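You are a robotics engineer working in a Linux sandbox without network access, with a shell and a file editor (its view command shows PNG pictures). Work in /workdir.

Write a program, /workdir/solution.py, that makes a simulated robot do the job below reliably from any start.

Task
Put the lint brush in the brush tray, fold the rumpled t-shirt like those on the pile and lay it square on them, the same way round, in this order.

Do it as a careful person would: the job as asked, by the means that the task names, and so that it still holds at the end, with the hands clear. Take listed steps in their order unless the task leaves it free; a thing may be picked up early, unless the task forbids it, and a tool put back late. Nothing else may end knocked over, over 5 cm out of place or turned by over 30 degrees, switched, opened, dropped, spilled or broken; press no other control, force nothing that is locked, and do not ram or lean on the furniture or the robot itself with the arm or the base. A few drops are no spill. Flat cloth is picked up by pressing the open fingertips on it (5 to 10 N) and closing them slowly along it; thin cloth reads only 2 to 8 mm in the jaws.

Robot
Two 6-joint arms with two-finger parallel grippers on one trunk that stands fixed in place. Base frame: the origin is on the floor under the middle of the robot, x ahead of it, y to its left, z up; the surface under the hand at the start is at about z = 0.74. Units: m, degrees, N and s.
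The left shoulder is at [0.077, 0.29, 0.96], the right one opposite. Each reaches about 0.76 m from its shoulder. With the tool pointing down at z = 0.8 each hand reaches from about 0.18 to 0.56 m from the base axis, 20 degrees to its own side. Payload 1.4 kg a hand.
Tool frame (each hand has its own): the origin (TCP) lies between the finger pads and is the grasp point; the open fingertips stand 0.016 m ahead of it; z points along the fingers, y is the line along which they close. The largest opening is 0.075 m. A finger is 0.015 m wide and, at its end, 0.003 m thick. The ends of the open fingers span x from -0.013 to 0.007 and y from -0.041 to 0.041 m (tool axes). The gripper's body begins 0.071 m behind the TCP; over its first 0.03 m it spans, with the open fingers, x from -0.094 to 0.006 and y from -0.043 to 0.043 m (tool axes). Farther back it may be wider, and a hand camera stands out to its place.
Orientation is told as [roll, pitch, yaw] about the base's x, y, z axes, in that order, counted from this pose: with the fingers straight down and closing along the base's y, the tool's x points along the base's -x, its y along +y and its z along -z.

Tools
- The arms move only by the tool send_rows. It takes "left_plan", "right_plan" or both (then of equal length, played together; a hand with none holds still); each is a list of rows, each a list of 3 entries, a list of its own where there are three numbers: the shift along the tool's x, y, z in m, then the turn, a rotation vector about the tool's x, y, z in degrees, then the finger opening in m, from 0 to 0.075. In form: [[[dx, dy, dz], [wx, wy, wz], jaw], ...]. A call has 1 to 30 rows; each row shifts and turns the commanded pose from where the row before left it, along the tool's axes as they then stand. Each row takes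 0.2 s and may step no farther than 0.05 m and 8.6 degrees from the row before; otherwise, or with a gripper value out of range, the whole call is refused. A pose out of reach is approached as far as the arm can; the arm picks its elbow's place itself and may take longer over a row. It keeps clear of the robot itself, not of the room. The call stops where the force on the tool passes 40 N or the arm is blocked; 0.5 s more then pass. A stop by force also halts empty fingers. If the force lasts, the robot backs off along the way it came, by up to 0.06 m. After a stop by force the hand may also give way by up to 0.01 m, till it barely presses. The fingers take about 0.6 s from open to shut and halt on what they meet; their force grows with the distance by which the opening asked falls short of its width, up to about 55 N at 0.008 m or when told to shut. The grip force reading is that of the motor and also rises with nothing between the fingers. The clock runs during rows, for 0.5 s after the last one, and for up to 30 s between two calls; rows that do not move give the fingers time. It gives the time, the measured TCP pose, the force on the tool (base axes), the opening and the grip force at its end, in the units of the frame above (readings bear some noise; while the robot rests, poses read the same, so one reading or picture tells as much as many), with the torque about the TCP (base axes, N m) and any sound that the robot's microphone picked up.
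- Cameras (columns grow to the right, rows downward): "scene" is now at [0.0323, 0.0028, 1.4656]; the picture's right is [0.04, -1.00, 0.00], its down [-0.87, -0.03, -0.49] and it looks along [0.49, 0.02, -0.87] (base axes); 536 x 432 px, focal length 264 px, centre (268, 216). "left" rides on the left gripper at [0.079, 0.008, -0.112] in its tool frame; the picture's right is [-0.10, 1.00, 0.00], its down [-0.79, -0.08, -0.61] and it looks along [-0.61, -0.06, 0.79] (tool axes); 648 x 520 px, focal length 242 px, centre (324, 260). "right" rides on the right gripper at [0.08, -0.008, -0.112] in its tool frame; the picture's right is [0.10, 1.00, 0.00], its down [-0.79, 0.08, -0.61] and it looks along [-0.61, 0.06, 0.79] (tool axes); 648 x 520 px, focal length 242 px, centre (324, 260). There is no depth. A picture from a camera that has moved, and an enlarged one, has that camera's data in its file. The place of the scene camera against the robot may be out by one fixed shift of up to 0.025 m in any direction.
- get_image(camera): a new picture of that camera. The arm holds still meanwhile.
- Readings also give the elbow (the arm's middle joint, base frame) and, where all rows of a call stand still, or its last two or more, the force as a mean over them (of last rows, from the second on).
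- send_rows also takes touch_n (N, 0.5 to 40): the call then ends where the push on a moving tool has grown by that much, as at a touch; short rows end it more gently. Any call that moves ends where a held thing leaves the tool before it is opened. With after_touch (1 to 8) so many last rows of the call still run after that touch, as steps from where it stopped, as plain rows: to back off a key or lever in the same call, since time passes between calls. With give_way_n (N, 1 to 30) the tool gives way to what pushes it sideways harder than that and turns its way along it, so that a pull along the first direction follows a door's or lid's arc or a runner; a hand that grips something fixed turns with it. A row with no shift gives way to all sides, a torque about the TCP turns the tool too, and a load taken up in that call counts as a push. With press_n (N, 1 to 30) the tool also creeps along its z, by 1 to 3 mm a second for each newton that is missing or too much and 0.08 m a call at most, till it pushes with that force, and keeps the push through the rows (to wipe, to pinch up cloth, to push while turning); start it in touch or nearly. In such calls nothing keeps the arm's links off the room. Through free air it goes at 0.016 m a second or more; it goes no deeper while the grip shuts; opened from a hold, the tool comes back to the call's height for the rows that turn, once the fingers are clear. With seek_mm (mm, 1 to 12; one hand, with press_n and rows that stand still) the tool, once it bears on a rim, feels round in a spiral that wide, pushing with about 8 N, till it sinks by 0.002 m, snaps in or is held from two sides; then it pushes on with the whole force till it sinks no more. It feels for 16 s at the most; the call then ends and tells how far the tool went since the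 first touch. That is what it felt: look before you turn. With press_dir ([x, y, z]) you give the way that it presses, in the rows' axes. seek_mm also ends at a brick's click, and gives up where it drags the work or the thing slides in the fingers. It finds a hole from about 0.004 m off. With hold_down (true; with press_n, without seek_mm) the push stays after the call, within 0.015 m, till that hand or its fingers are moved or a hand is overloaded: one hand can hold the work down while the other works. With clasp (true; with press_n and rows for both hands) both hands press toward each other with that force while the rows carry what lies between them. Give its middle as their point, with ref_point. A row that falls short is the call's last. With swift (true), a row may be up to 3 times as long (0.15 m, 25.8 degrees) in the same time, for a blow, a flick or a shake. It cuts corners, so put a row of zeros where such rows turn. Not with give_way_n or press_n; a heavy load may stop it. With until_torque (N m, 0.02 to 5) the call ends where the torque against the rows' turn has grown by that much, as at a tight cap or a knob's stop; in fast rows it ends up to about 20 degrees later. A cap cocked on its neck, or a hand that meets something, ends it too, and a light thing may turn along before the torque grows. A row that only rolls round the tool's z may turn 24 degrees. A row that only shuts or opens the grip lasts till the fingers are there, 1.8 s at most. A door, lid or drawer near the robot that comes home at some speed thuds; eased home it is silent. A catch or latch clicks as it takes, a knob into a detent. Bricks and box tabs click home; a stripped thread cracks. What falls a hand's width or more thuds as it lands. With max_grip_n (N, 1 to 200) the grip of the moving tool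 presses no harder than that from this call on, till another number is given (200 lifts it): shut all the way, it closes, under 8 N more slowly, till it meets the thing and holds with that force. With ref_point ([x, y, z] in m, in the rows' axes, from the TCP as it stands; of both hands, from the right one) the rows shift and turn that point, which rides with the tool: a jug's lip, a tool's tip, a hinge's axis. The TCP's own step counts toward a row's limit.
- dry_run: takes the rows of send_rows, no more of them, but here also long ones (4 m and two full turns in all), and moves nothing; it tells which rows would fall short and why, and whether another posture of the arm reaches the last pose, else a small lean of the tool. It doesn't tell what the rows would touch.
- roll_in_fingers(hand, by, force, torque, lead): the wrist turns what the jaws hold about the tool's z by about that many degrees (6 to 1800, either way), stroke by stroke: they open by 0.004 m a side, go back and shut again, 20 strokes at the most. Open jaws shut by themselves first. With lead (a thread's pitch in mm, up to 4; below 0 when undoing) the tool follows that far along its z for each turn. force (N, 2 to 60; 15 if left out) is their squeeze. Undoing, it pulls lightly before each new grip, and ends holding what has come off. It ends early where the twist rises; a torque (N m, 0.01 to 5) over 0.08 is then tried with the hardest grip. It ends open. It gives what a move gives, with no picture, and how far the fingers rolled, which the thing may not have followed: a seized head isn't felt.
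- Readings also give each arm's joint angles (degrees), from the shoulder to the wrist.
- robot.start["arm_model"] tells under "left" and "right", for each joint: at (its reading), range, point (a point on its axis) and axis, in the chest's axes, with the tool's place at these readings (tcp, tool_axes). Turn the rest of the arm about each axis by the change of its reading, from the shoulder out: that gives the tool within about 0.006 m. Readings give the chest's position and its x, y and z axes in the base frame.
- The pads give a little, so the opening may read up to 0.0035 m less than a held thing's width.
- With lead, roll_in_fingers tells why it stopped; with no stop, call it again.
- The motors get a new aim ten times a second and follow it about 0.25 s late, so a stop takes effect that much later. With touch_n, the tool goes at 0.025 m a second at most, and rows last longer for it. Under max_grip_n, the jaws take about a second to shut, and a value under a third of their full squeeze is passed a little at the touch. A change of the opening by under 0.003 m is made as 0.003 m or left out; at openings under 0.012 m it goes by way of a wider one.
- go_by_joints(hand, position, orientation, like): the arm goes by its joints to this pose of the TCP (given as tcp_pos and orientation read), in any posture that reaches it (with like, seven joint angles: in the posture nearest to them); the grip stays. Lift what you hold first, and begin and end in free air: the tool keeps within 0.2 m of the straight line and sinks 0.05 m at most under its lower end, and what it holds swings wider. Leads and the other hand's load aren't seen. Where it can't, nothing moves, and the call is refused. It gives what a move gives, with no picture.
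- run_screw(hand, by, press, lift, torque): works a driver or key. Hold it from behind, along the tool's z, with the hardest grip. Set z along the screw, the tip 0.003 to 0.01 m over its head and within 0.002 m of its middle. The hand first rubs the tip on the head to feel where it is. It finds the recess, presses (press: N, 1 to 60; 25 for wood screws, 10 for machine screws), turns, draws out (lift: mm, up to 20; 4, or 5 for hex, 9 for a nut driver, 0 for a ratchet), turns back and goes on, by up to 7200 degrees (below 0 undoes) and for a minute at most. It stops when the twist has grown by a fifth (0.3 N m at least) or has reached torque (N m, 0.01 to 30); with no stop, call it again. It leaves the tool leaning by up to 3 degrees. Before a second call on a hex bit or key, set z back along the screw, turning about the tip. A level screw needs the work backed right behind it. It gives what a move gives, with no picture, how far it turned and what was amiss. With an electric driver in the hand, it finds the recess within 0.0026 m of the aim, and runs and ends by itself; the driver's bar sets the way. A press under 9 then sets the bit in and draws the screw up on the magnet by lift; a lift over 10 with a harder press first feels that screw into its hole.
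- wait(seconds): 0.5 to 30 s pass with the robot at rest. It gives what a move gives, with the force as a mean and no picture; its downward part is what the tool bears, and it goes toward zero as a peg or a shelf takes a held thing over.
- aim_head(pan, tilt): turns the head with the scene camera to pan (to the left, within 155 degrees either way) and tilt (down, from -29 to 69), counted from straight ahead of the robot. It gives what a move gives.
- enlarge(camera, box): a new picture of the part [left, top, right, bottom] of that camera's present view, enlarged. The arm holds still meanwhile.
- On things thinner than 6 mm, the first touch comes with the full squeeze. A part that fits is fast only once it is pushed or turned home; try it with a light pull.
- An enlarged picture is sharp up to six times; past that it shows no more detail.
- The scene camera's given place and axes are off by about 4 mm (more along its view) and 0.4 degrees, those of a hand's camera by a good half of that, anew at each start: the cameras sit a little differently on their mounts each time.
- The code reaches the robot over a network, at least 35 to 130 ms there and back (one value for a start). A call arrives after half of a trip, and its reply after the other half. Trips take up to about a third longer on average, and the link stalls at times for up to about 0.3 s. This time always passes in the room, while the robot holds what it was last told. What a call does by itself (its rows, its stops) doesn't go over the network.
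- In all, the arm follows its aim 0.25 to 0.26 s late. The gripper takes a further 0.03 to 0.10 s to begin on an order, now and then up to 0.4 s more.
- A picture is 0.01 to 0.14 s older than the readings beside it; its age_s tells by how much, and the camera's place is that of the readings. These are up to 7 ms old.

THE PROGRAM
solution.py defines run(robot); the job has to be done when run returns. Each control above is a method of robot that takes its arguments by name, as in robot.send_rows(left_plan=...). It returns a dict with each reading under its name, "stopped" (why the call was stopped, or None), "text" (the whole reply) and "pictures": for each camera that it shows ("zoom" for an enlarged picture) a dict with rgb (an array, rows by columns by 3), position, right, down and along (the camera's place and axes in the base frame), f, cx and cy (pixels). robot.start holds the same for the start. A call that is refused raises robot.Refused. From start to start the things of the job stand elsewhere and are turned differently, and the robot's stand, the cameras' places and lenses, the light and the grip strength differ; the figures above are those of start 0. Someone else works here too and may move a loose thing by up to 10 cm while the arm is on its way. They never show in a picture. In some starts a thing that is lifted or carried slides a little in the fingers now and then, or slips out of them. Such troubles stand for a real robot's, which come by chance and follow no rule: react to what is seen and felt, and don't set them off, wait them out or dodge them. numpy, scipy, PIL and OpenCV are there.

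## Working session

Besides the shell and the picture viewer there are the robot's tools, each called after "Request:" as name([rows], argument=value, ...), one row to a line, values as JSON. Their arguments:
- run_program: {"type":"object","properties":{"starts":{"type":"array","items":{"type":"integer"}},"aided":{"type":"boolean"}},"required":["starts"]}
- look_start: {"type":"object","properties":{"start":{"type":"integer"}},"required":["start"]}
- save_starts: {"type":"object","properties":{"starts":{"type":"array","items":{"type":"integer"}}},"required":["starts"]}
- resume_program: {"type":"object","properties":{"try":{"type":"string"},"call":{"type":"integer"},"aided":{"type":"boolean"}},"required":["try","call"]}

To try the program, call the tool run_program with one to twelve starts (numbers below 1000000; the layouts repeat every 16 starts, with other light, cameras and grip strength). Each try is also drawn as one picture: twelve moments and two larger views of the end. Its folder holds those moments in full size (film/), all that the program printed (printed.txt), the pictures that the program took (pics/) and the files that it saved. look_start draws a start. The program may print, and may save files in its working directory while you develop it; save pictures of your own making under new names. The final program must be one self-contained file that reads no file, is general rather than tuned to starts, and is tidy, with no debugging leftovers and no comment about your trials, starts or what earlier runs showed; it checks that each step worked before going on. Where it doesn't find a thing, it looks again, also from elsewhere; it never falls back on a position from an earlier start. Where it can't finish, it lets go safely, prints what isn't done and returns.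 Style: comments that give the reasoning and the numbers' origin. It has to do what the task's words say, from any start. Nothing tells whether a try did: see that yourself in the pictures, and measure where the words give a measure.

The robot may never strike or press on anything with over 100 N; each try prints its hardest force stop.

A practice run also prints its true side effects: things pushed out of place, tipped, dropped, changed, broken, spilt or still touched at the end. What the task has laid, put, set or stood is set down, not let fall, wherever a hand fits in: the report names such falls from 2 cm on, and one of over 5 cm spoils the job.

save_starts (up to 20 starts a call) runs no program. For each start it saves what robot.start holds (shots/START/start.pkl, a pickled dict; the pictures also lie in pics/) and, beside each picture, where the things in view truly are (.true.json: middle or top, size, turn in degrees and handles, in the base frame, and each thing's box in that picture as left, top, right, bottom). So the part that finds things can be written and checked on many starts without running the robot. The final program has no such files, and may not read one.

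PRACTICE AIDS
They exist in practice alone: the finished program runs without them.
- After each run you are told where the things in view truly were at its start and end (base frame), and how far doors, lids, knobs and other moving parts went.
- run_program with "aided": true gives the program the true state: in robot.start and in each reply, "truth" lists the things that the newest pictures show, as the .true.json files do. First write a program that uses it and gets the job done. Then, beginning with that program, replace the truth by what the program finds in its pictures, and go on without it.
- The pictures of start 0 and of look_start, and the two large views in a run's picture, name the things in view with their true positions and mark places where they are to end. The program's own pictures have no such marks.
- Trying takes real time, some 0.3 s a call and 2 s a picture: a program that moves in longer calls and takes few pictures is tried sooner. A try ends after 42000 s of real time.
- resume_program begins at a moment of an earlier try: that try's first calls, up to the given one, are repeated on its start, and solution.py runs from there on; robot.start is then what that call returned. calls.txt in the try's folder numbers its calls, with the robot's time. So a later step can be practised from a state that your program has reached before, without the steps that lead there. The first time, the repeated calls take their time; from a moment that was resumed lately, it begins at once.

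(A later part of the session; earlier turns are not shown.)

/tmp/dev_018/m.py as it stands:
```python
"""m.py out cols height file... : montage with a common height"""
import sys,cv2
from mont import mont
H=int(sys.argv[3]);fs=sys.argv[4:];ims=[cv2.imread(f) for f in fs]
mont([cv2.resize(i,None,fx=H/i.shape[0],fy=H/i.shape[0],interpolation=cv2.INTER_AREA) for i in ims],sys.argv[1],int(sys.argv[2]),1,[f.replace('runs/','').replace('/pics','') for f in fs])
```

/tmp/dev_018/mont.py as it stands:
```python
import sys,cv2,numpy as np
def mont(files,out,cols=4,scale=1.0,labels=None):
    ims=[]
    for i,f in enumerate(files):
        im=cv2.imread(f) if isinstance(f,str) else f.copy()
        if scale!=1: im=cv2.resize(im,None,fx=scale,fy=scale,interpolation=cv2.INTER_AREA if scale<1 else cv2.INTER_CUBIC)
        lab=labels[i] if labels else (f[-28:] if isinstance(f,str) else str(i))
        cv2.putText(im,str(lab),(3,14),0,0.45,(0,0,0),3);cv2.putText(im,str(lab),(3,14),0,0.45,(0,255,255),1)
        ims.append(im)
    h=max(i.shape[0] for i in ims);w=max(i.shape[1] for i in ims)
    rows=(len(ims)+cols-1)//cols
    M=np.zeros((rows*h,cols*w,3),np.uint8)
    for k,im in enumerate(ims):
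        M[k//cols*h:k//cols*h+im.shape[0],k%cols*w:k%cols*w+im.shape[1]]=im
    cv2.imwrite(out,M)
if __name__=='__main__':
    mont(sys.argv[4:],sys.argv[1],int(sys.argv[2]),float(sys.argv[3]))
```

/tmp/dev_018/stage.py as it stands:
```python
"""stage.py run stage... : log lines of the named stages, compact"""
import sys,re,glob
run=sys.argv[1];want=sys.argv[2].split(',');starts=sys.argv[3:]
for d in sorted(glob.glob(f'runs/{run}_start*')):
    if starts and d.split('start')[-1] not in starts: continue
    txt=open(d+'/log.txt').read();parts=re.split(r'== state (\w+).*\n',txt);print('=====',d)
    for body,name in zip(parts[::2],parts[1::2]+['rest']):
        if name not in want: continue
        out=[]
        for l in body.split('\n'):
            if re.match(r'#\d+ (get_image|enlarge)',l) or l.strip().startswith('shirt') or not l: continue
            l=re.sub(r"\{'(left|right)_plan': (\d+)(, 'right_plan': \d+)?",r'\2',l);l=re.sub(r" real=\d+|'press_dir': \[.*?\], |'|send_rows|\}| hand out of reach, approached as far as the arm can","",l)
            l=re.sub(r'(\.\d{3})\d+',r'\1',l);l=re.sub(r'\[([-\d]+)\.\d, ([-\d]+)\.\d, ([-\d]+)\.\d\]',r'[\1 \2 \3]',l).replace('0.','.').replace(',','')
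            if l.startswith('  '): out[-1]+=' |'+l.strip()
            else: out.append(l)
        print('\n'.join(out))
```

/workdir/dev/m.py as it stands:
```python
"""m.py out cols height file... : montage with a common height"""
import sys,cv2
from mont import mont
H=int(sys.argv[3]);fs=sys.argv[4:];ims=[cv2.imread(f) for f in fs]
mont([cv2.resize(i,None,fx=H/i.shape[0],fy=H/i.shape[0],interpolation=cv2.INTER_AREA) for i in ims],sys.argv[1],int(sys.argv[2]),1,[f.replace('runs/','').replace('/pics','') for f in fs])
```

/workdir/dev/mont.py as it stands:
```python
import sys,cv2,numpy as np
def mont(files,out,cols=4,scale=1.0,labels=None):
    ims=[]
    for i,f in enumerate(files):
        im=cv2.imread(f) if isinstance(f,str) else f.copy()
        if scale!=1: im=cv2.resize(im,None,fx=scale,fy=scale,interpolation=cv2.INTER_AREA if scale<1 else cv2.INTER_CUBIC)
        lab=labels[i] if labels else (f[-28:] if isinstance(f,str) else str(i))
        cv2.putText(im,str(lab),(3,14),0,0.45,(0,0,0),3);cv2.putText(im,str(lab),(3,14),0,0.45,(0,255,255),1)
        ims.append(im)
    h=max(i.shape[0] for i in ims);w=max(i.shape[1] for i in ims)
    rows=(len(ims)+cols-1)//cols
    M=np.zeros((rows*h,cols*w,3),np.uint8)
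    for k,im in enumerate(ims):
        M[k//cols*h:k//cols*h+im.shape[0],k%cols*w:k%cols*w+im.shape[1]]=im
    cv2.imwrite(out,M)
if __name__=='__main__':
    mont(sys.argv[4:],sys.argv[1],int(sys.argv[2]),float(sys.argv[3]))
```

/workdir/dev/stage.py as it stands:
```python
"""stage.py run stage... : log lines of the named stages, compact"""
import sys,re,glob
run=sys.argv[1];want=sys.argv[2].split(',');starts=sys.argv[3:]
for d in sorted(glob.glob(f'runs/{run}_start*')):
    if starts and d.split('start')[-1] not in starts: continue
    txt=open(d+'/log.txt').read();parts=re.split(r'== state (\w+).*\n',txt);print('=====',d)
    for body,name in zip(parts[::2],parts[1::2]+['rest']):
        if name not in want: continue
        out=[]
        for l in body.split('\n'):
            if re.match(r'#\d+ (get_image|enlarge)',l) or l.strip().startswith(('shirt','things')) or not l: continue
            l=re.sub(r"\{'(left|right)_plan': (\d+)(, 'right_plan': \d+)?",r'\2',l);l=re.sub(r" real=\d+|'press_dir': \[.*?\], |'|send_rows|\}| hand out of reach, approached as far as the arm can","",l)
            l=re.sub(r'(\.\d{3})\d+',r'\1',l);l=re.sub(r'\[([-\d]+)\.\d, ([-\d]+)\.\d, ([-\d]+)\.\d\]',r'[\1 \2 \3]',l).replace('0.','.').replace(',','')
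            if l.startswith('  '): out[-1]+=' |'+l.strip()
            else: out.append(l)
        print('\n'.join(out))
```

View /workdir/view/a.png

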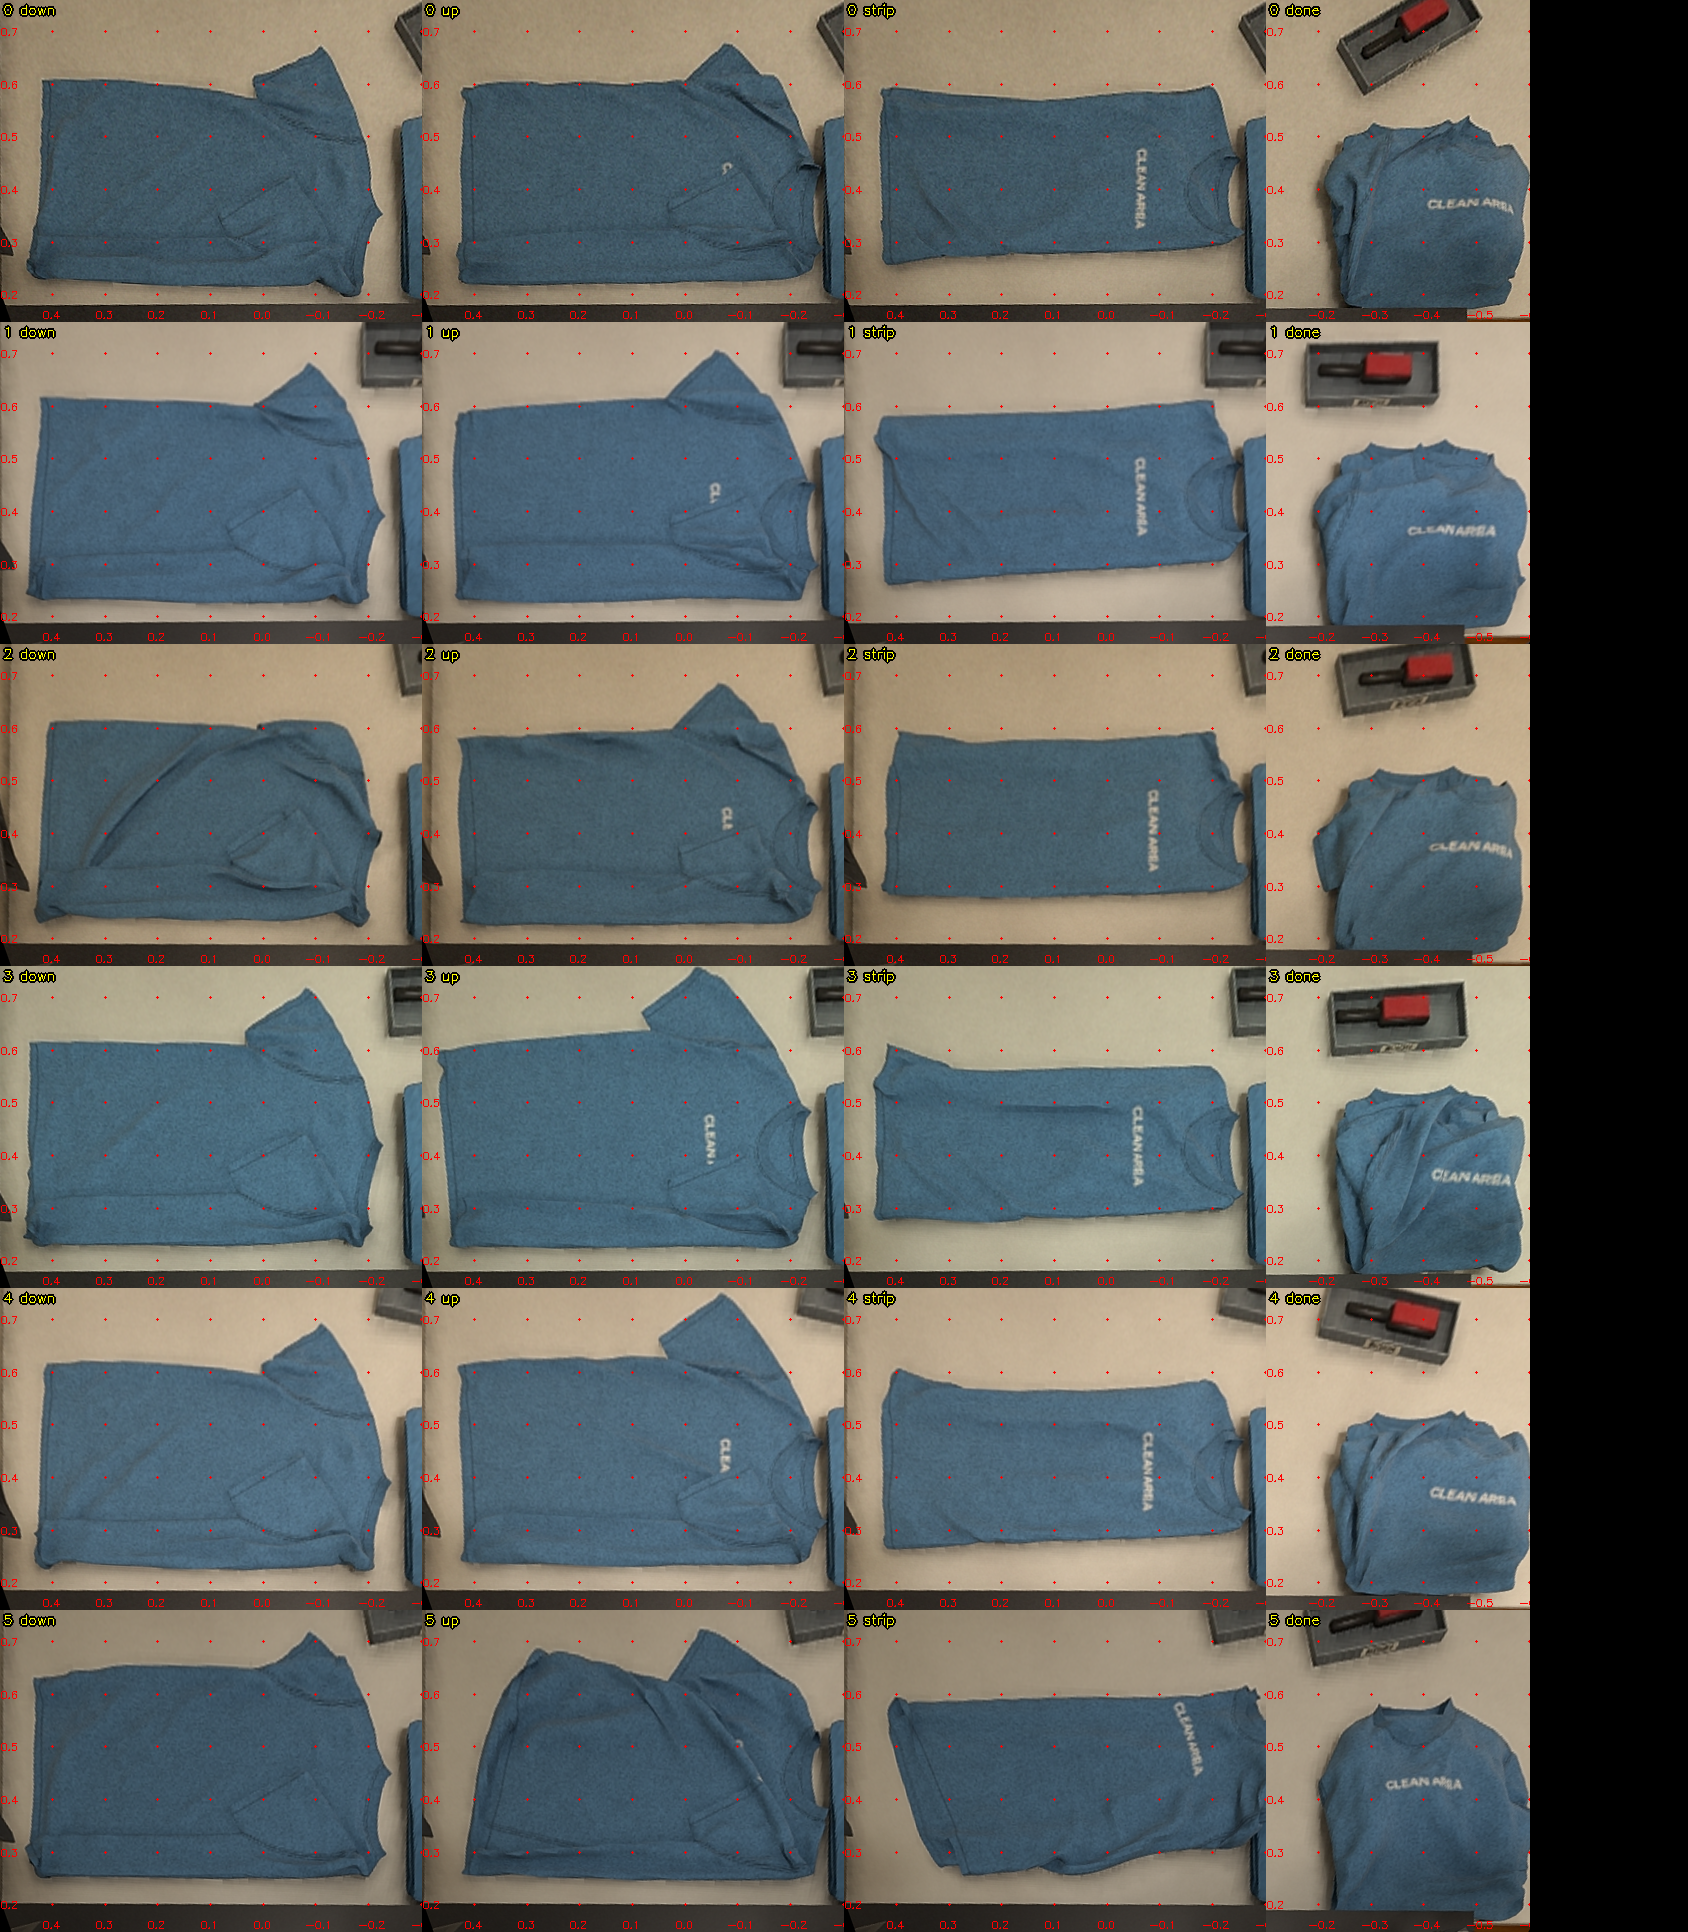

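```bash
cd /workdir; for s in 1 4; do ls runs/032_start$s/pics | grep png | tail -11 | tr '\n' ' '; echo; done; python3 dev/m.py view/a.png 4 440 $(ls runs/032_start1/pics/*.png | tail -9 | grep -v zoom) $(ls runs/032_start1/pics/*.png | tail -1) $(ls runs/032_start4/pics/*.png | tail -9| grep -v zoom) $(ls runs/032_start4/pics/*.png | tail -1); python3 dev/stage.py 032 strip,done 1 | cut -c1-200
```

```text
125_scene.png 130_zoom.png 132_left.png 133_right.png 142_scene.png 144_scene.png 145_right.png 147_scene.png 149_scene.png 153_zoom.png 154_zoom.png 
107_scene.png 112_zoom.png 114_left.png 115_right.png 123_scene.png 125_scene.png 126_right.png 128_scene.png 130_scene.png 134_zoom.png 135_zoom.png 
===== runs/032_start1
turn area .257 [ .446 -.246] .015 .192 .665 3.98 [.493 .440] [ .52  -.206]
#87  20 t=16.6 |l [.483 .423 .823] [-2 -1 -14] F [-1 0 -0] w .051 g .0 |r [.511 -.204 .817] [-0 0 19] F [-11 -3 -1] w .046 g .0
sight left [.494 .429] [-.008 -.006] .006
sight right [ .519 -.197] [-.009 -.01 ] .015
#90  2 t=161.7 |l [.489 .426 .782] [-2 -1 -14] F [-0 0 2] w .051 g .1 |r [.514 -.203 .781] [-0 -0 19] F [1 0 1] w .046 g .1
#91  1 t=162.4 |l [.483 .424 .775] [-2 -1 -14] F [3 -0 0] w .051 g .1 |r [.509 -.206 .771] [-0 0 18] F [7 2 -0] w .046 g .0
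#92  1 t=163.2 |l [.483 .424 .775] [-2 -1 -14] F [-0 -0 -0] w .051 g .1 |r [.508 -.207 .772] [-0 0 18] F [-3 -0 -0] w .046 g .0
#93  2 t=164.1 |l [.488 .426 .759] [-2 -1 -14] F [0 -0 1] w .051 g .0 |r [.514 -.205 .760] [-0 -1 18] F [0 1 2] w .046 g .1
#94  10 press_n: 6 max_grip_n: 35 t=172.8 |l [.488 .421 .757] [-3 -2 -13] F [-6 -2 8] w .002 g 33.6 |r [.512 -.198 .756] [1 -1 19] F [-6 -1 7] w .003 g 34.2
#95  2 t=173.8 |l [.480 .418 .789] [-4 0 -13] F [7 1 -2] w .002 g 33.7 |r [.501 -.200 .783] [1 1 19] F [-4 -0 -1] w .003 g 33.8
#96  5 t=175.4 |l [.519 .408 .945] [9 -16 -20] F [8 1 1] w .002 g 33.8 |r [.524 -.177 .950] [-10 -17 51] F [10 4 2] w .003 g 33.6
#97  16 t=179.2 |l [.505 .408 1.316] [75 -67 -77] F [3 -1 0] w .002 g 33.0 |r [.507 -.183 1.318] [-82 -42 86] F [2 1 1] w .003 g 33.9
#98  3 t=18.3 |l [.504 .408 1.318] [77 -67 -78] F [-1 -1 -5] w .002 g 33.3 |r [.503 -.202 1.328] [-80 -41 85] F [-1 -0 -2] w .003 g 33.3
span .62 .009 .001
#99  3 t=181.5 |l [.503 .407 1.320] [77 -67 -79] F [-1 -2 -4] w .002 g 33.6 |r [.510 -.217 1.318] [-79 -41 85] F [-1 1 -5] w .003 g 34.1
span .64 .009 .008
#100  3 t=182.6 |l [.503 .402 1.319] [77 -67 -79] F [-5 -4 -8] w .002 g 33.8 |r [.510 -.233 1.322] [-79 -41 86] F [3 4 2] w .003 g 33.8
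span .66 .009 .017
#102  21 t=187.4 |l [.248 .400 1.048] [3 -6 -19] F [4 0 3] w .002 g 33.7 |r [.259 -.233 1.053] [-4 -9 50] F [2 4 2] w .003 g 33.6
#104  20 t=192.4 |l [.533 .407 .787] [0 -3 -20] F [3 1 1] w .002 g 33.0 |r [.534 -.207 .792] [0 -4 20] F [7 1 1] w .003 g 33.8
#105  7 t=195.0 |l [.528 .414 .868] [4 -7 -20] F [11 1 1] w .024 g .0 |r [.529 -.217 .873] [-1 -8 20] F [10 1 0] w .025 g .1
#106  12 t=197.9 |l [.200 .333 1.030] [0 -16 0] F [1 -2 3] w .075 g .0 |r [.180 -.480 1.014] [-0 -10 -49] F [3 -2 3] w .074 g .0
strip 93.8 92.5 .306 .688 (array([.285 .104]) array([.586 .120]))
#108  22 t=203.0 |l [.562 .125 .817] [-5 -28 -74] F [-13 3 0] w .048 g .2 |r [.287 .088 .820] [4 25 -54] F [-4 -5 1] w .048 g .1
sight left [.576 .12 ] [-.014 -.009] .006
sight right [.294 .105] [-.011 -.   ] .002
#111  2 t=204.2 |l [.567 .127 .785] [-4 -29 -74] F [8 -2 0] w .048 g .0 |r [.293 .094 .782] [6 25 -54] F [0 0 2] w .048 g .1
#112  1 t=205.0 |l [.557 .130 .769] [-5 -28 -74] F [3 -0 0] w .048 g .1 |r [.289 .088 .776] [5 25 -54] F [1 1 0] w .048 g .1
#113  1 t=205.7 |l [.556 .131 .771] [-6 -28 -73] F [-6 0 -0] w .048 g .1
#114  2 t=206.7 |l [.563 .129 .761] [-4 -29 -74] F [-1 0 2] w .048 g .0 |r [.290 .091 .760] [6 26 -54] F [-3 -3 5] w .048 g .0
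#115  10 press_n: 6 max_grip_n: 35 t=21.8 |l [.566 .120 .757] [-5 -30 -74] F [-9 5 7] w .003 g 34.1 |r [.299 .108 .761] [10 28 -52] F [-1 -4 8] w .004 g 31.9
#116  2 t=211.8 |l [.550 .122 .778] [-9 -28 -72] F [-0 0 -2] w .003 g 33.5 |r [.291 .094 .796] [5 25 -54] F [5 4 -2] w .004 g 3.6
carry {left: array([.562 .111]) right: array([.282 .104]) [ .185 -.397] [ .542  -.392] .283
#117  25 t=217.9 |l [.491 -.170 1.177] [79 -76 -127] F [2 -3 0] w .003 g 33.6 |r [.238 -.303 1.184] [46 -43 -40] F [3 1 -0] w .003 g 32.7
#119  24 t=223.3 |l [.494 -.238 1.177] [-118 -56 63] F [-3 2 -1] w .003 g 33.7 |r [.494 -.521 1.177] [-40 -49 42] F [-2 2 -5] w .003 g 31.8
#122  20 t=225.3 !!left: row 6 (row 6: the arm cant take that pose from this posture; short by .002 m and 5.0 degrees) |l [.498 -.254 1.174] [-159 -31 92] F [-4 1 0] w .003 g 33.0 |r [.500 -.523 1.175
#124  28 t=231.5 |l [.209 -.258 .819] [-48 15 -12] F [0 -0 2] w .003 g 33.0 |r [.206 -.555 .821] [22 15 23] F [-1 4 2] w .003 g 3.5
#126  8 t=234.2 |l [.217 -.207 .883] [-47 18 -11] F [2 -5 -1] w .025 g .0 |r [.221 -.581 .901] [15 15 22] F [5 -6 -0] w .025 g .0
#127  9 t=236.6 |l [.303 .001 .983] [-2 -11 -44] F [6 -7 2] w .025 g .0 |r [.274 -.534 .977] [-2 -1 -10] F [5 -5 3] w .025 g .0
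#128  11 t=239.4 |l [.200 .333 .995] [-2 -17 1] F [2 -1 2] w .074 g .1 |r [.186 -.491 .999] [-0 -13 -50] F [4 -2 3] w .074 g .1
```

View /workdir/view/a.png

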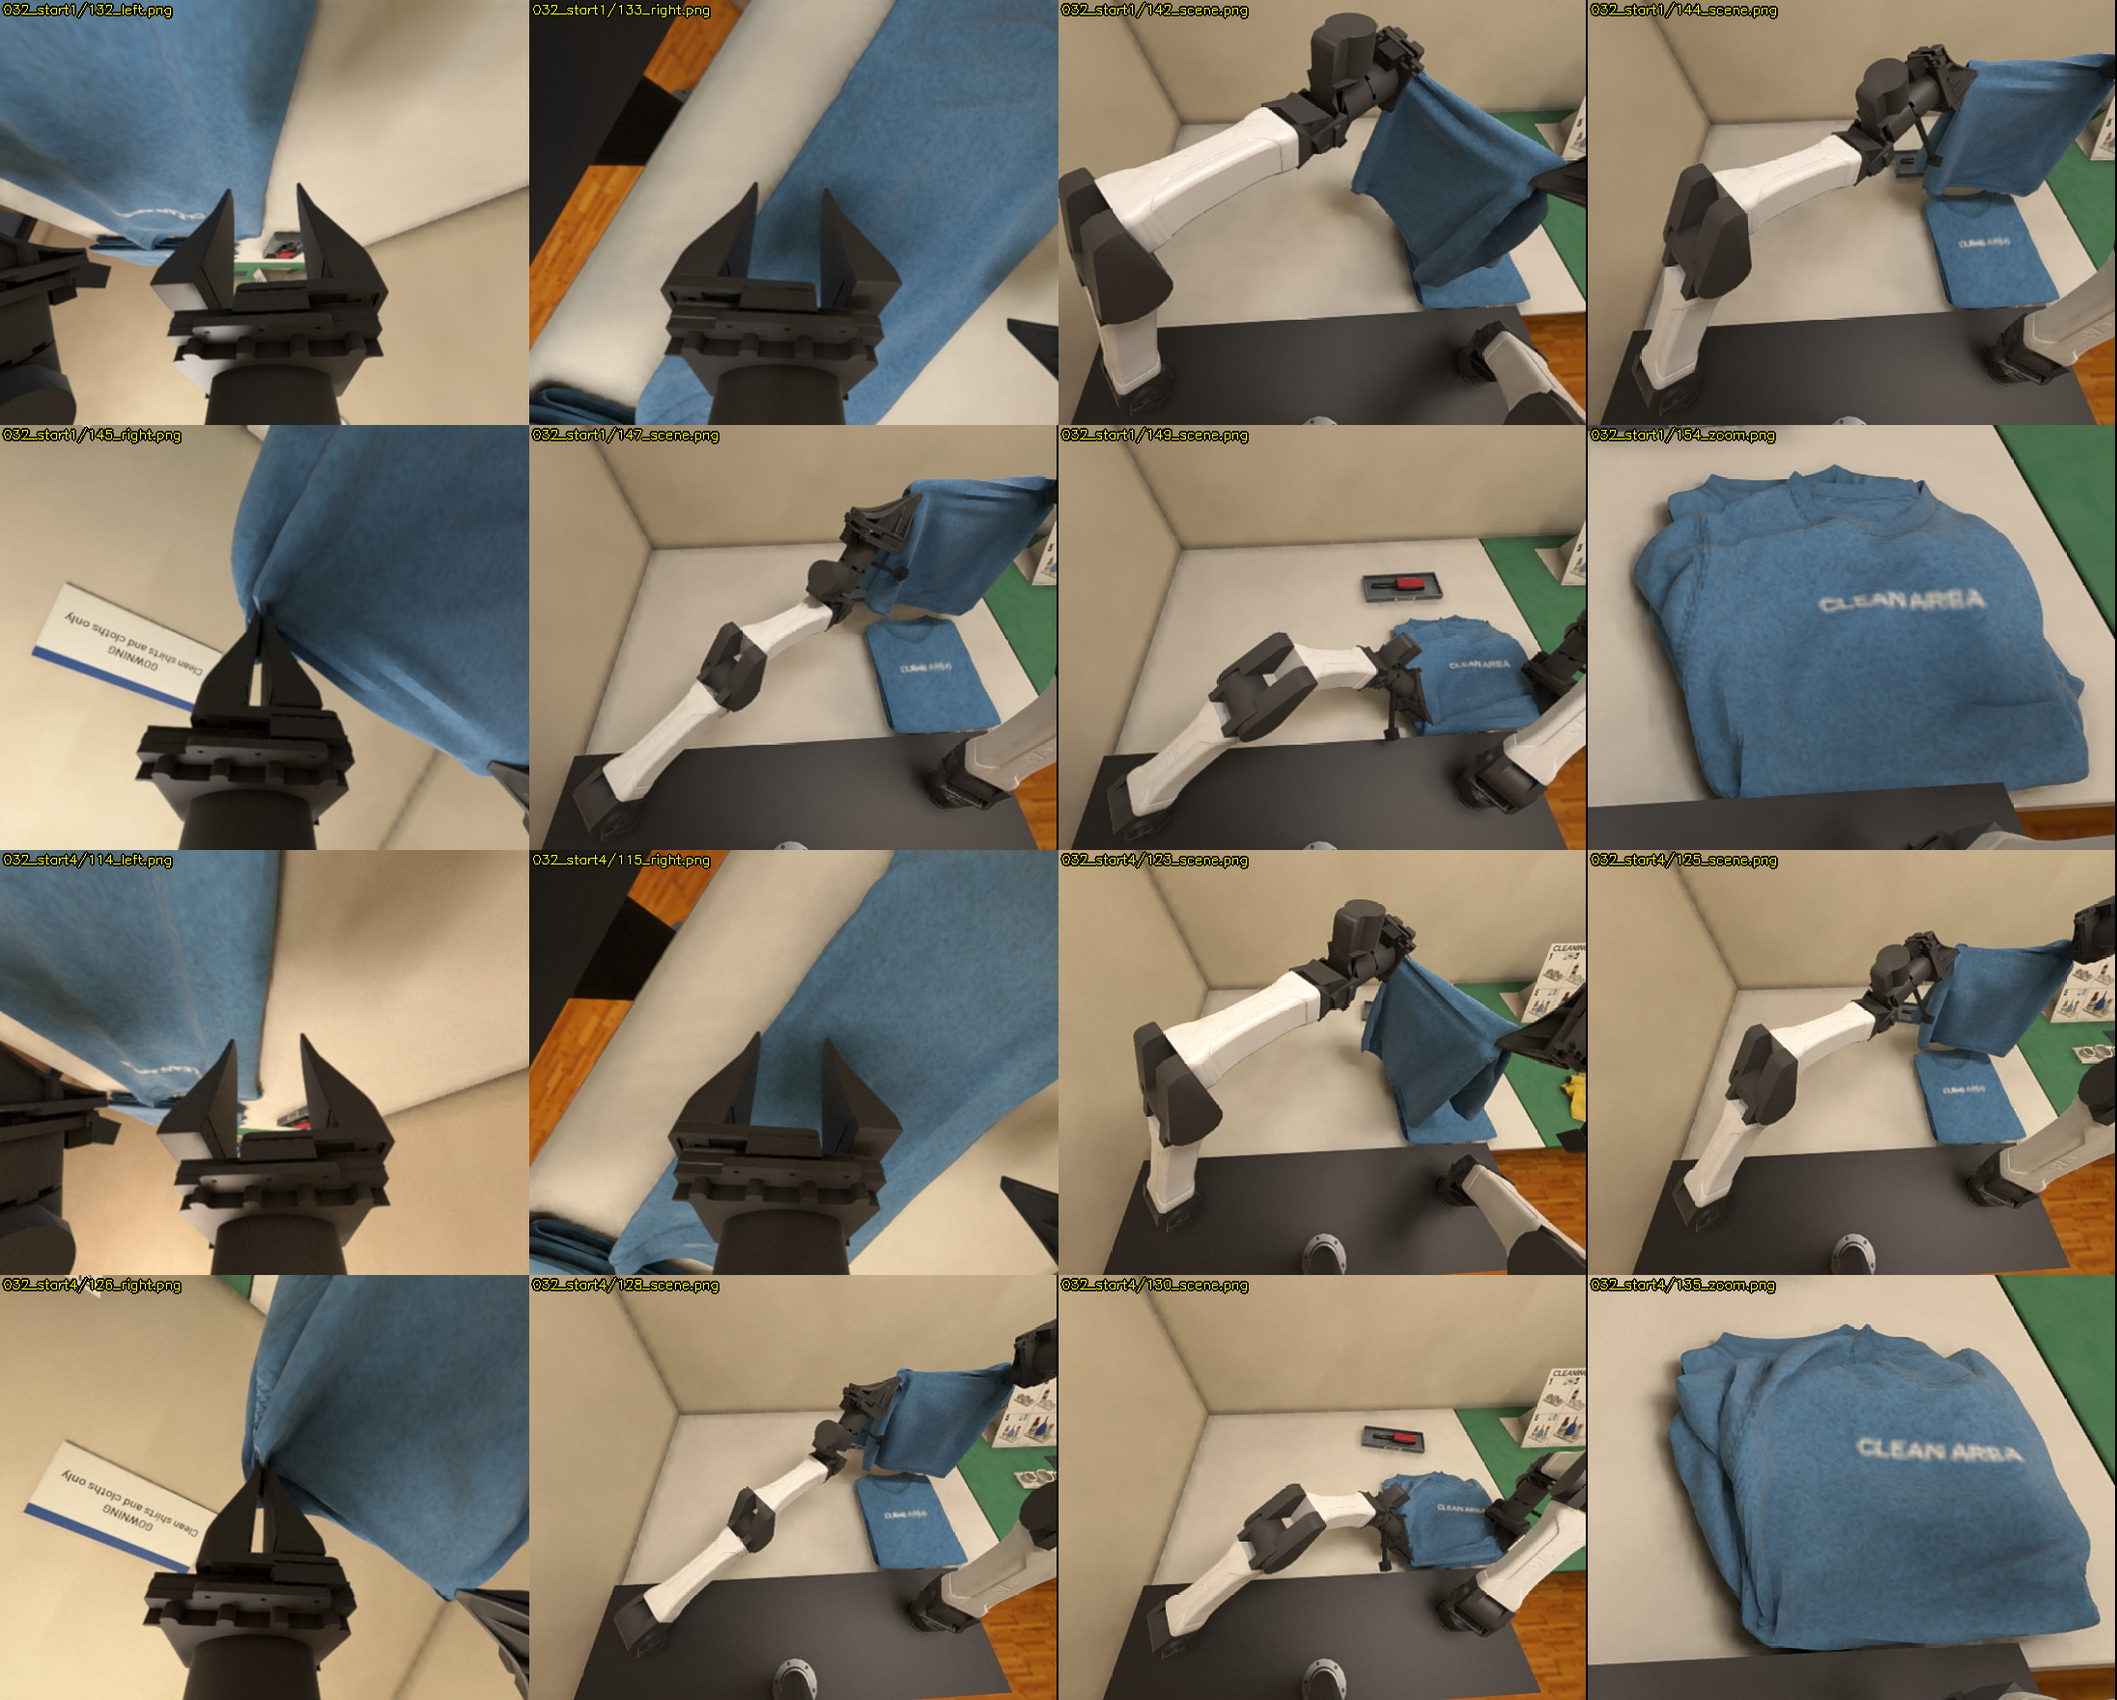

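```bash
cd /workdir; grep "== state" runs/031_start0/log.txt; python3 dev/stage.py 031 strip 0 1 4 | cut -c1-210; python3 dev/stage.py 031 rest 4 | cut -c1-210 | head -20; python3 dev/stage.py 032 up 5 | cut -c1-200
```

```text
== state brush after call 45
== state down after call 74
== state up after call 94
== state flat after call 115
== state strip after call 129
== state pleat after call 141
== state packet after call 163
== state done after call 190
===== runs/031_start0
far [.217 .141] 9.5 collar [np.float64(.058) np.float64(.22)] corner [.588 .438] tip [ .718 -.072] [ .688 -.106]
#117  23 t=202.0 |l [.566 .425 .826] [0 -14 5] F [-15 -4 -0] w .045 g .1 |r [.671 -.111 .812] [-1 -40 23] F [-15 -3 0] w .039 g .0
sight left [.572 .43 ] [ .006 -.005] .014
sight right [ .688 -.1  ] [-.006 -.007] .013
#120  2 t=203.3 |l [.571 .427 .779] [0 -15 5] F [0 -0 2] w .045 g .0 |r [.657 -.114 .764] [-1 -40 23] F [-2 -0 -1] w .039 g .1
#121  1 t=204.0 |l [.566 .424 .770] [0 -14 5] F [7 1 0] w .045 g .1 |r [.655 -.116 .765] [-0 -40 23] F [9 2 -3] w .039 g .1
#122  1 t=204.8 |l [.565 .423 .770] [0 -14 5] F [-3 -1 -0] w .045 g .1 |r [.654 -.116 .769] [-0 -39 23] F [2 0 -2] w .039 g .0
#123  2 t=205.7 |l [.572 .424 .761] [0 -15 4] F [-3 0 3] w .045 g .0 |r [.663 -.115 .773] [-1 -42 23] F [-3 -1 1] w .039 g .1
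#124  10 press_n: 6 max_grip_n: 35 t=212.5 |l [.575 .421 .759] [-0 -16 5] F [-0 0 10] w .002 g 34.2 |r [.693 -.103 .754] [-1 -47 24] F [-9 -2 8] w .003 g 32.6
#125  2 t=213.4 |l [.553 .416 .776] [-1 -12 5] F [0 -0 -4] w .002 g 34.2 |r [.667 -.111 .761] [-0 -40 23] F [15 4 -4] w .003 g 32.0
#126  1 t=214.3 |r [.667 -.111 .792] [-0 -39 23] F [-7 -2 -2] w .003 g 32.2
#127  23 t=219.5 |l [.444 .421 .795] [-0 12 0] F [-0 -1 2] w .002 g 33.7 |r [.319 -.108 .795] [-0 13 0] F [1 -0 1] w .002 g 31.6
#128  8 t=221.8 |l [.432 .420 .873] [0 12 0] F [-0 -0 -3] w .025 g .0 |r [.308 -.110 .876] [-2 16 -0] F [0 1 -2] w .024 g .1
#129  12 t=224.8 |l [.201 .334 1.035] [0 -16 0] F [2 -3 1] w .075 g .0 |r [.181 -.481 1.023] [-1 -11 -49] F [2 -2 2] w .074 g .1
===== runs/031_start1
far [.23  .117] 89.8 collar [np.float64(.06) np.float64(.208)] corner [.586 .438] tip [ .706 -.062] [ .688 -.086]
#103  23 t=182.6 |l [.559 .424 .822] [0 -12 5] F [-5 -1 -0] w .045 g .1 |r [.672 -.092 .822] [0 -42 22] F [-16 -4 0] w .04 g .0
sight left [.57 .43] [-.007 -.007] .014
sight right [ .688 -.08 ] [-.001 -.005] .01
#106  2 t=183.7 |l [.560 .424 .783] [0 -13 5] F [-5 -1 1] w .045 g .1 |r [.662 -.093 .772] [0 -42 22] F [-5 -3 2] w .04 g .0
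#107  1 t=184.5 |l [.551 .421 .769] [0 -12 5] F [6 1 0] w .045 g .0
#108  1 t=185.2 |l [.552 .422 .773] [0 -12 5] F [-6 -0 -0] w .045 g .1
#109  2 t=186.2 |l [.559 .424 .761] [0 -13 5] F [-0 -0 2] w .045 g .1 |r [.667 -.091 .760] [0 -43 22] F [-11 -4 4] w .04 g .0
#110  10 press_n: 6 max_grip_n: 35 t=192.0 |l [.562 .419 .755] [-0 -15 5] F [3 -0 9] w .002 g 34.4 |r [.694 -.079 .759] [0 -49 22] F [-8 -3 8] w .002 g 33.8
#111  2 t=192.9 |l [.541 .415 .780] [-0 -10 5] F [7 0 -3] w .002 g 33.9 |r [.667 -.087 .765] [0 -41 21] F [6 2 -4] w .002 g 33.4
#112  23 t=198.1 |l [.460 .420 .791] [-0 13 0] F [-11 -3 0] w .002 g 33.7 |r [.346 -.082 .784] [0 14 0] F [7 2 -1] w .002 g 33.8
#113  8 t=205.6 |l [.452 .420 .872] [1 9 0] F [13 4 0] w .025 g .1 |r [.339 -.081 .867] [-0 15 -0] F [1 1 -1] w .024 g .0
#114  13 t=208.8 |l [.2 .331 1.031] [0 -15 0] F [3 -2 2] w .075 g .1 |r [.181 -.481 1.008] [-0 -10 -49] F [3 -1 1] w .075 g .2
===== runs/031_start4
===== runs/031_start4
far [.226 .138] 9.8 collar [np.float64(.062) np.float64(.218)] corner [.586 .432] tip [ .708 -.054] [ .688 -.084]
#93  23 t=172.8 |l [.567 .425 .825] [0 -13 5] F [-3 -0 1] w .045 g .1 |r [.677 -.081 .817] [0 -46 22] F [-4 -2 1] w .039 g .1
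sight left [.57  .424] [.003 .006] .009
sight right [ .688 -.078] [.028 .03 ] .01
#96  2 t=173.9 |l [.568 .430 .783] [0 -14 5] F [-2 -1 2] w .045 g .0 |r [.692 -.057 .776] [0 -46 22] F [-11 -5 2] w .039 g .0
#97  1 t=174.7 |l [.558 .428 .765] [0 -13 5] F [5 1 -0] w .045 g .0 |r [.692 -.055 .774] [0 -47 22] F [9 2 -0] w .039 g .2
#98  1 t=175.4 |l [.562 .429 .776] [0 -13 5] F [-13 -3 -0] w .045 g .0 |r [.691 -.057 .773] [0 -47 22] F [1 0 0] w .039 g .0
#99  2 t=176.5 |l [.568 .430 .762] [0 -15 5] F [8 1 2] w .045 g .0 |r [.694 -.055 .771] [0 -49 22] F [-2 -2 4] w .039 g .1
#100  10 press_n: 6 max_grip_n: 35 t=183.8 !!right: row 7 (row 7: the arm is stretched; short by .0 m and .0 degrees) |l [.570 .427 .759] [-0 -16 5] F [5 0 9] w .013 g .6 |r [.719 -.045 .770] [0 -54 22] F [0 0 
#101  2 t=185.2 !!right: row 1 (row 1: the arm is stretched; short by .024 m and .0 degrees) |l [.561 .424 .766] [-0 -14 5] F [-3 -1 -0] w .003 g 3.7 |r [.719 -.045 .771] [0 -54 22] F [0 -1 3] w .002 g 49.4
#102  1 t=186.1 |l [.555 .424 .780] [-0 -12 5] F [8 1 -2] w .003 g 3.1
#103  2 t=187.2 |l [.572 .430 .821] [0 -14 5] F [-16 -4 -0] w .044 g .0 |r [.670 -.078 .771] [0 -41 21] F [12 4 -0] w .039 g .0
sight left [.57  .424] [-.003  .012] .008
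sight right [ .688 -.078] [.042 .018] .108
#106  2 t=188.3 |l [.557 .432 .771] [0 -13 5] F [10 2 -0] w .044 g .1 |r [.658 -.087 .769] [0 -39 21] F [1 2 -0] w .039 g .1
#107  1 t=189.1 |l [.555 .435 .771] [0 -13 5] F [1 0 -1] w .044 g .1 |r [.658 -.087 .775] [0 -38 21] F [-10 -3 0] w .039 g .1
#108  1 t=189.8 |l [.552 .433 .771] [0 -12 5] F [-0 -0 -1] w .044 g .1 |r [.662 -.086 .772] [0 -38 21] F [-15 -5 1] w .039 g .1
#109  2 t=19.9 |l [.560 .436 .768] [0 -14 5] F [5 1 0] w .044 g .0 |r [.672 -.082 .769] [0 -41 21] F [8 2 3] w .039 g .0
#110  10 press_n: 8 max_grip_n: 35 t=195.2 |l [.560 .433 .759] [0 -16 4] F [4 0 10] w .003 g 31.8 |r [.690 -.075 .768] [0 -45 21] F [-5 -2 8] w .003 g 3.6
===== runs/032_start5
turn area .261 [ .45  -.238] .013 .229 .66 3.526 [.539 .432] [ .586 -.192]
#66  19 t=117.5 |l [.527 .416 .807] [-2 -4 -13] F [-5 -2 0] w .052 g .1 |r [.577 -.191 .826] [-0 -14 18] F [5 0 1] w .046 g .0
sight left [.541 .421] [-.027  .004] .021
sight right [ .585 -.183] [-.02   .012] .011
#69  2 t=118.7 |l [.511 .427 .768] [-2 -3 -13] F [9 2 -0] w .052 g .1 |r [.551 -.173 .761] [0 -12 18] F [12 2 -2] w .046 g .1
#70  1 t=119.4 |l [.511 .427 .773] [-2 -3 -13] F [8 2 -2] w .052 g .0 |r [.551 -.173 .771] [0 -12 18] F [-5 -1 -1] w .046 g .0
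#71  1 t=12.2 |l [.511 .427 .777] [-2 -4 -13] F [7 1 -2] w .052 g .2 |r [.558 -.172 .782] [0 -13 18] F [-5 -1 -1] w .046 g .1
#72  2 t=121.1 |l [.515 .428 .771] [-2 -5 -13] F [2 0 1] w .052 g .1 |r [.565 -.170 .776] [-0 -15 18] F [-0 -0 2] w .046 g .1
#73  10 press_n: 6 max_grip_n: 35 t=126.4 |l [.514 .423 .756] [-3 -5 -13] F [3 1 9] w .002 g 37.6 |r [.569 -.167 .757] [0 -15 18] F [-1 0 7] w .003 g 38.1
#74  2 t=127.6 |l [.507 .421 .790] [-4 -4 -13] F [8 1 -2] w .002 g 37.0 |r [.557 -.172 .783] [0 -12 18] F [-6 -0 -2] w .003 g 38.4
#75  5 t=129.1 |l [.526 .406 .942] [9 -16 -21] F [3 0 0] w .002 g 36.9 |r [.529 -.160 .945] [-10 -17 50] F [6 1 0] w .003 g 38.2
#76  15 t=132.7 |l [.509 .408 1.316] [74 -67 -76] F [5 0 6] w .002 g 36.3 |r [.510 -.162 1.322] [-83 -42 86] F [-2 0 -5] w .003 g 37.3
#77  3 t=133.8 |l [.509 .408 1.317] [76 -67 -78] F [3 0 3] w .002 g 36.6 |r [.512 -.180 1.321] [-83 -42 86] F [1 1 0] w .003 g 37.2
span .601 .011 .003
#78  3 t=134.9 |l [.507 .406 1.317] [76 -67 -78] F [0 -1 -2] w .002 g 36.8 |r [.507 -.201 1.328] [-81 -41 85] F [-3 1 -4] w .003 g 37.1
span .621 .011 .003
#79  3 t=136.1 |l [.507 .404 1.317] [76 -67 -78] F [-1 -1 -4] w .002 g 36.6 |r [.512 -.213 1.319] [-79 -41 85] F [0 3 -1] w .003 g 37.3
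span .641 .011 .013
#80  3 t=137.2 |l [.509 .397 1.317] [77 -67 -80] F [-3 -5 -8] w .002 g 36.8 |r [.511 -.231 1.321] [-79 -41 86] F [2 5 3] w .003 g 37.2
span .661 .011 .023
#82  30 t=143.8 |l [.322 .401 .858] [-3 3 -19] F [1 -2 2] w .002 g 36.9 |r [.330 -.218 .865] [3 0 50] F [1 1 1] w .003 g 37.5
#83  5 t=145.4 |l [.260 .406 .778] [-7 15 -20] F [-0 -2 3] w .002 g 36.0 |r [.264 -.205 .779] [13 10 51] F [1 0 1] w .003 g 37.8
#84  7 t=147.5 |l [.268 .418 .859] [-7 16 -21] F [-1 0 -2] w .025 g .1 |r [.273 -.214 .866] [14 11 51] F [-1 0 -2] w .025 g .0
#85  16 t=151.3 |l [.201 .329 1.031] [0 -15 0] F [1 -2 1] w .075 g .1 |r [.184 -.481 1.016] [-0 -10 -50] F [4 -3 2] w .075 g .1
```

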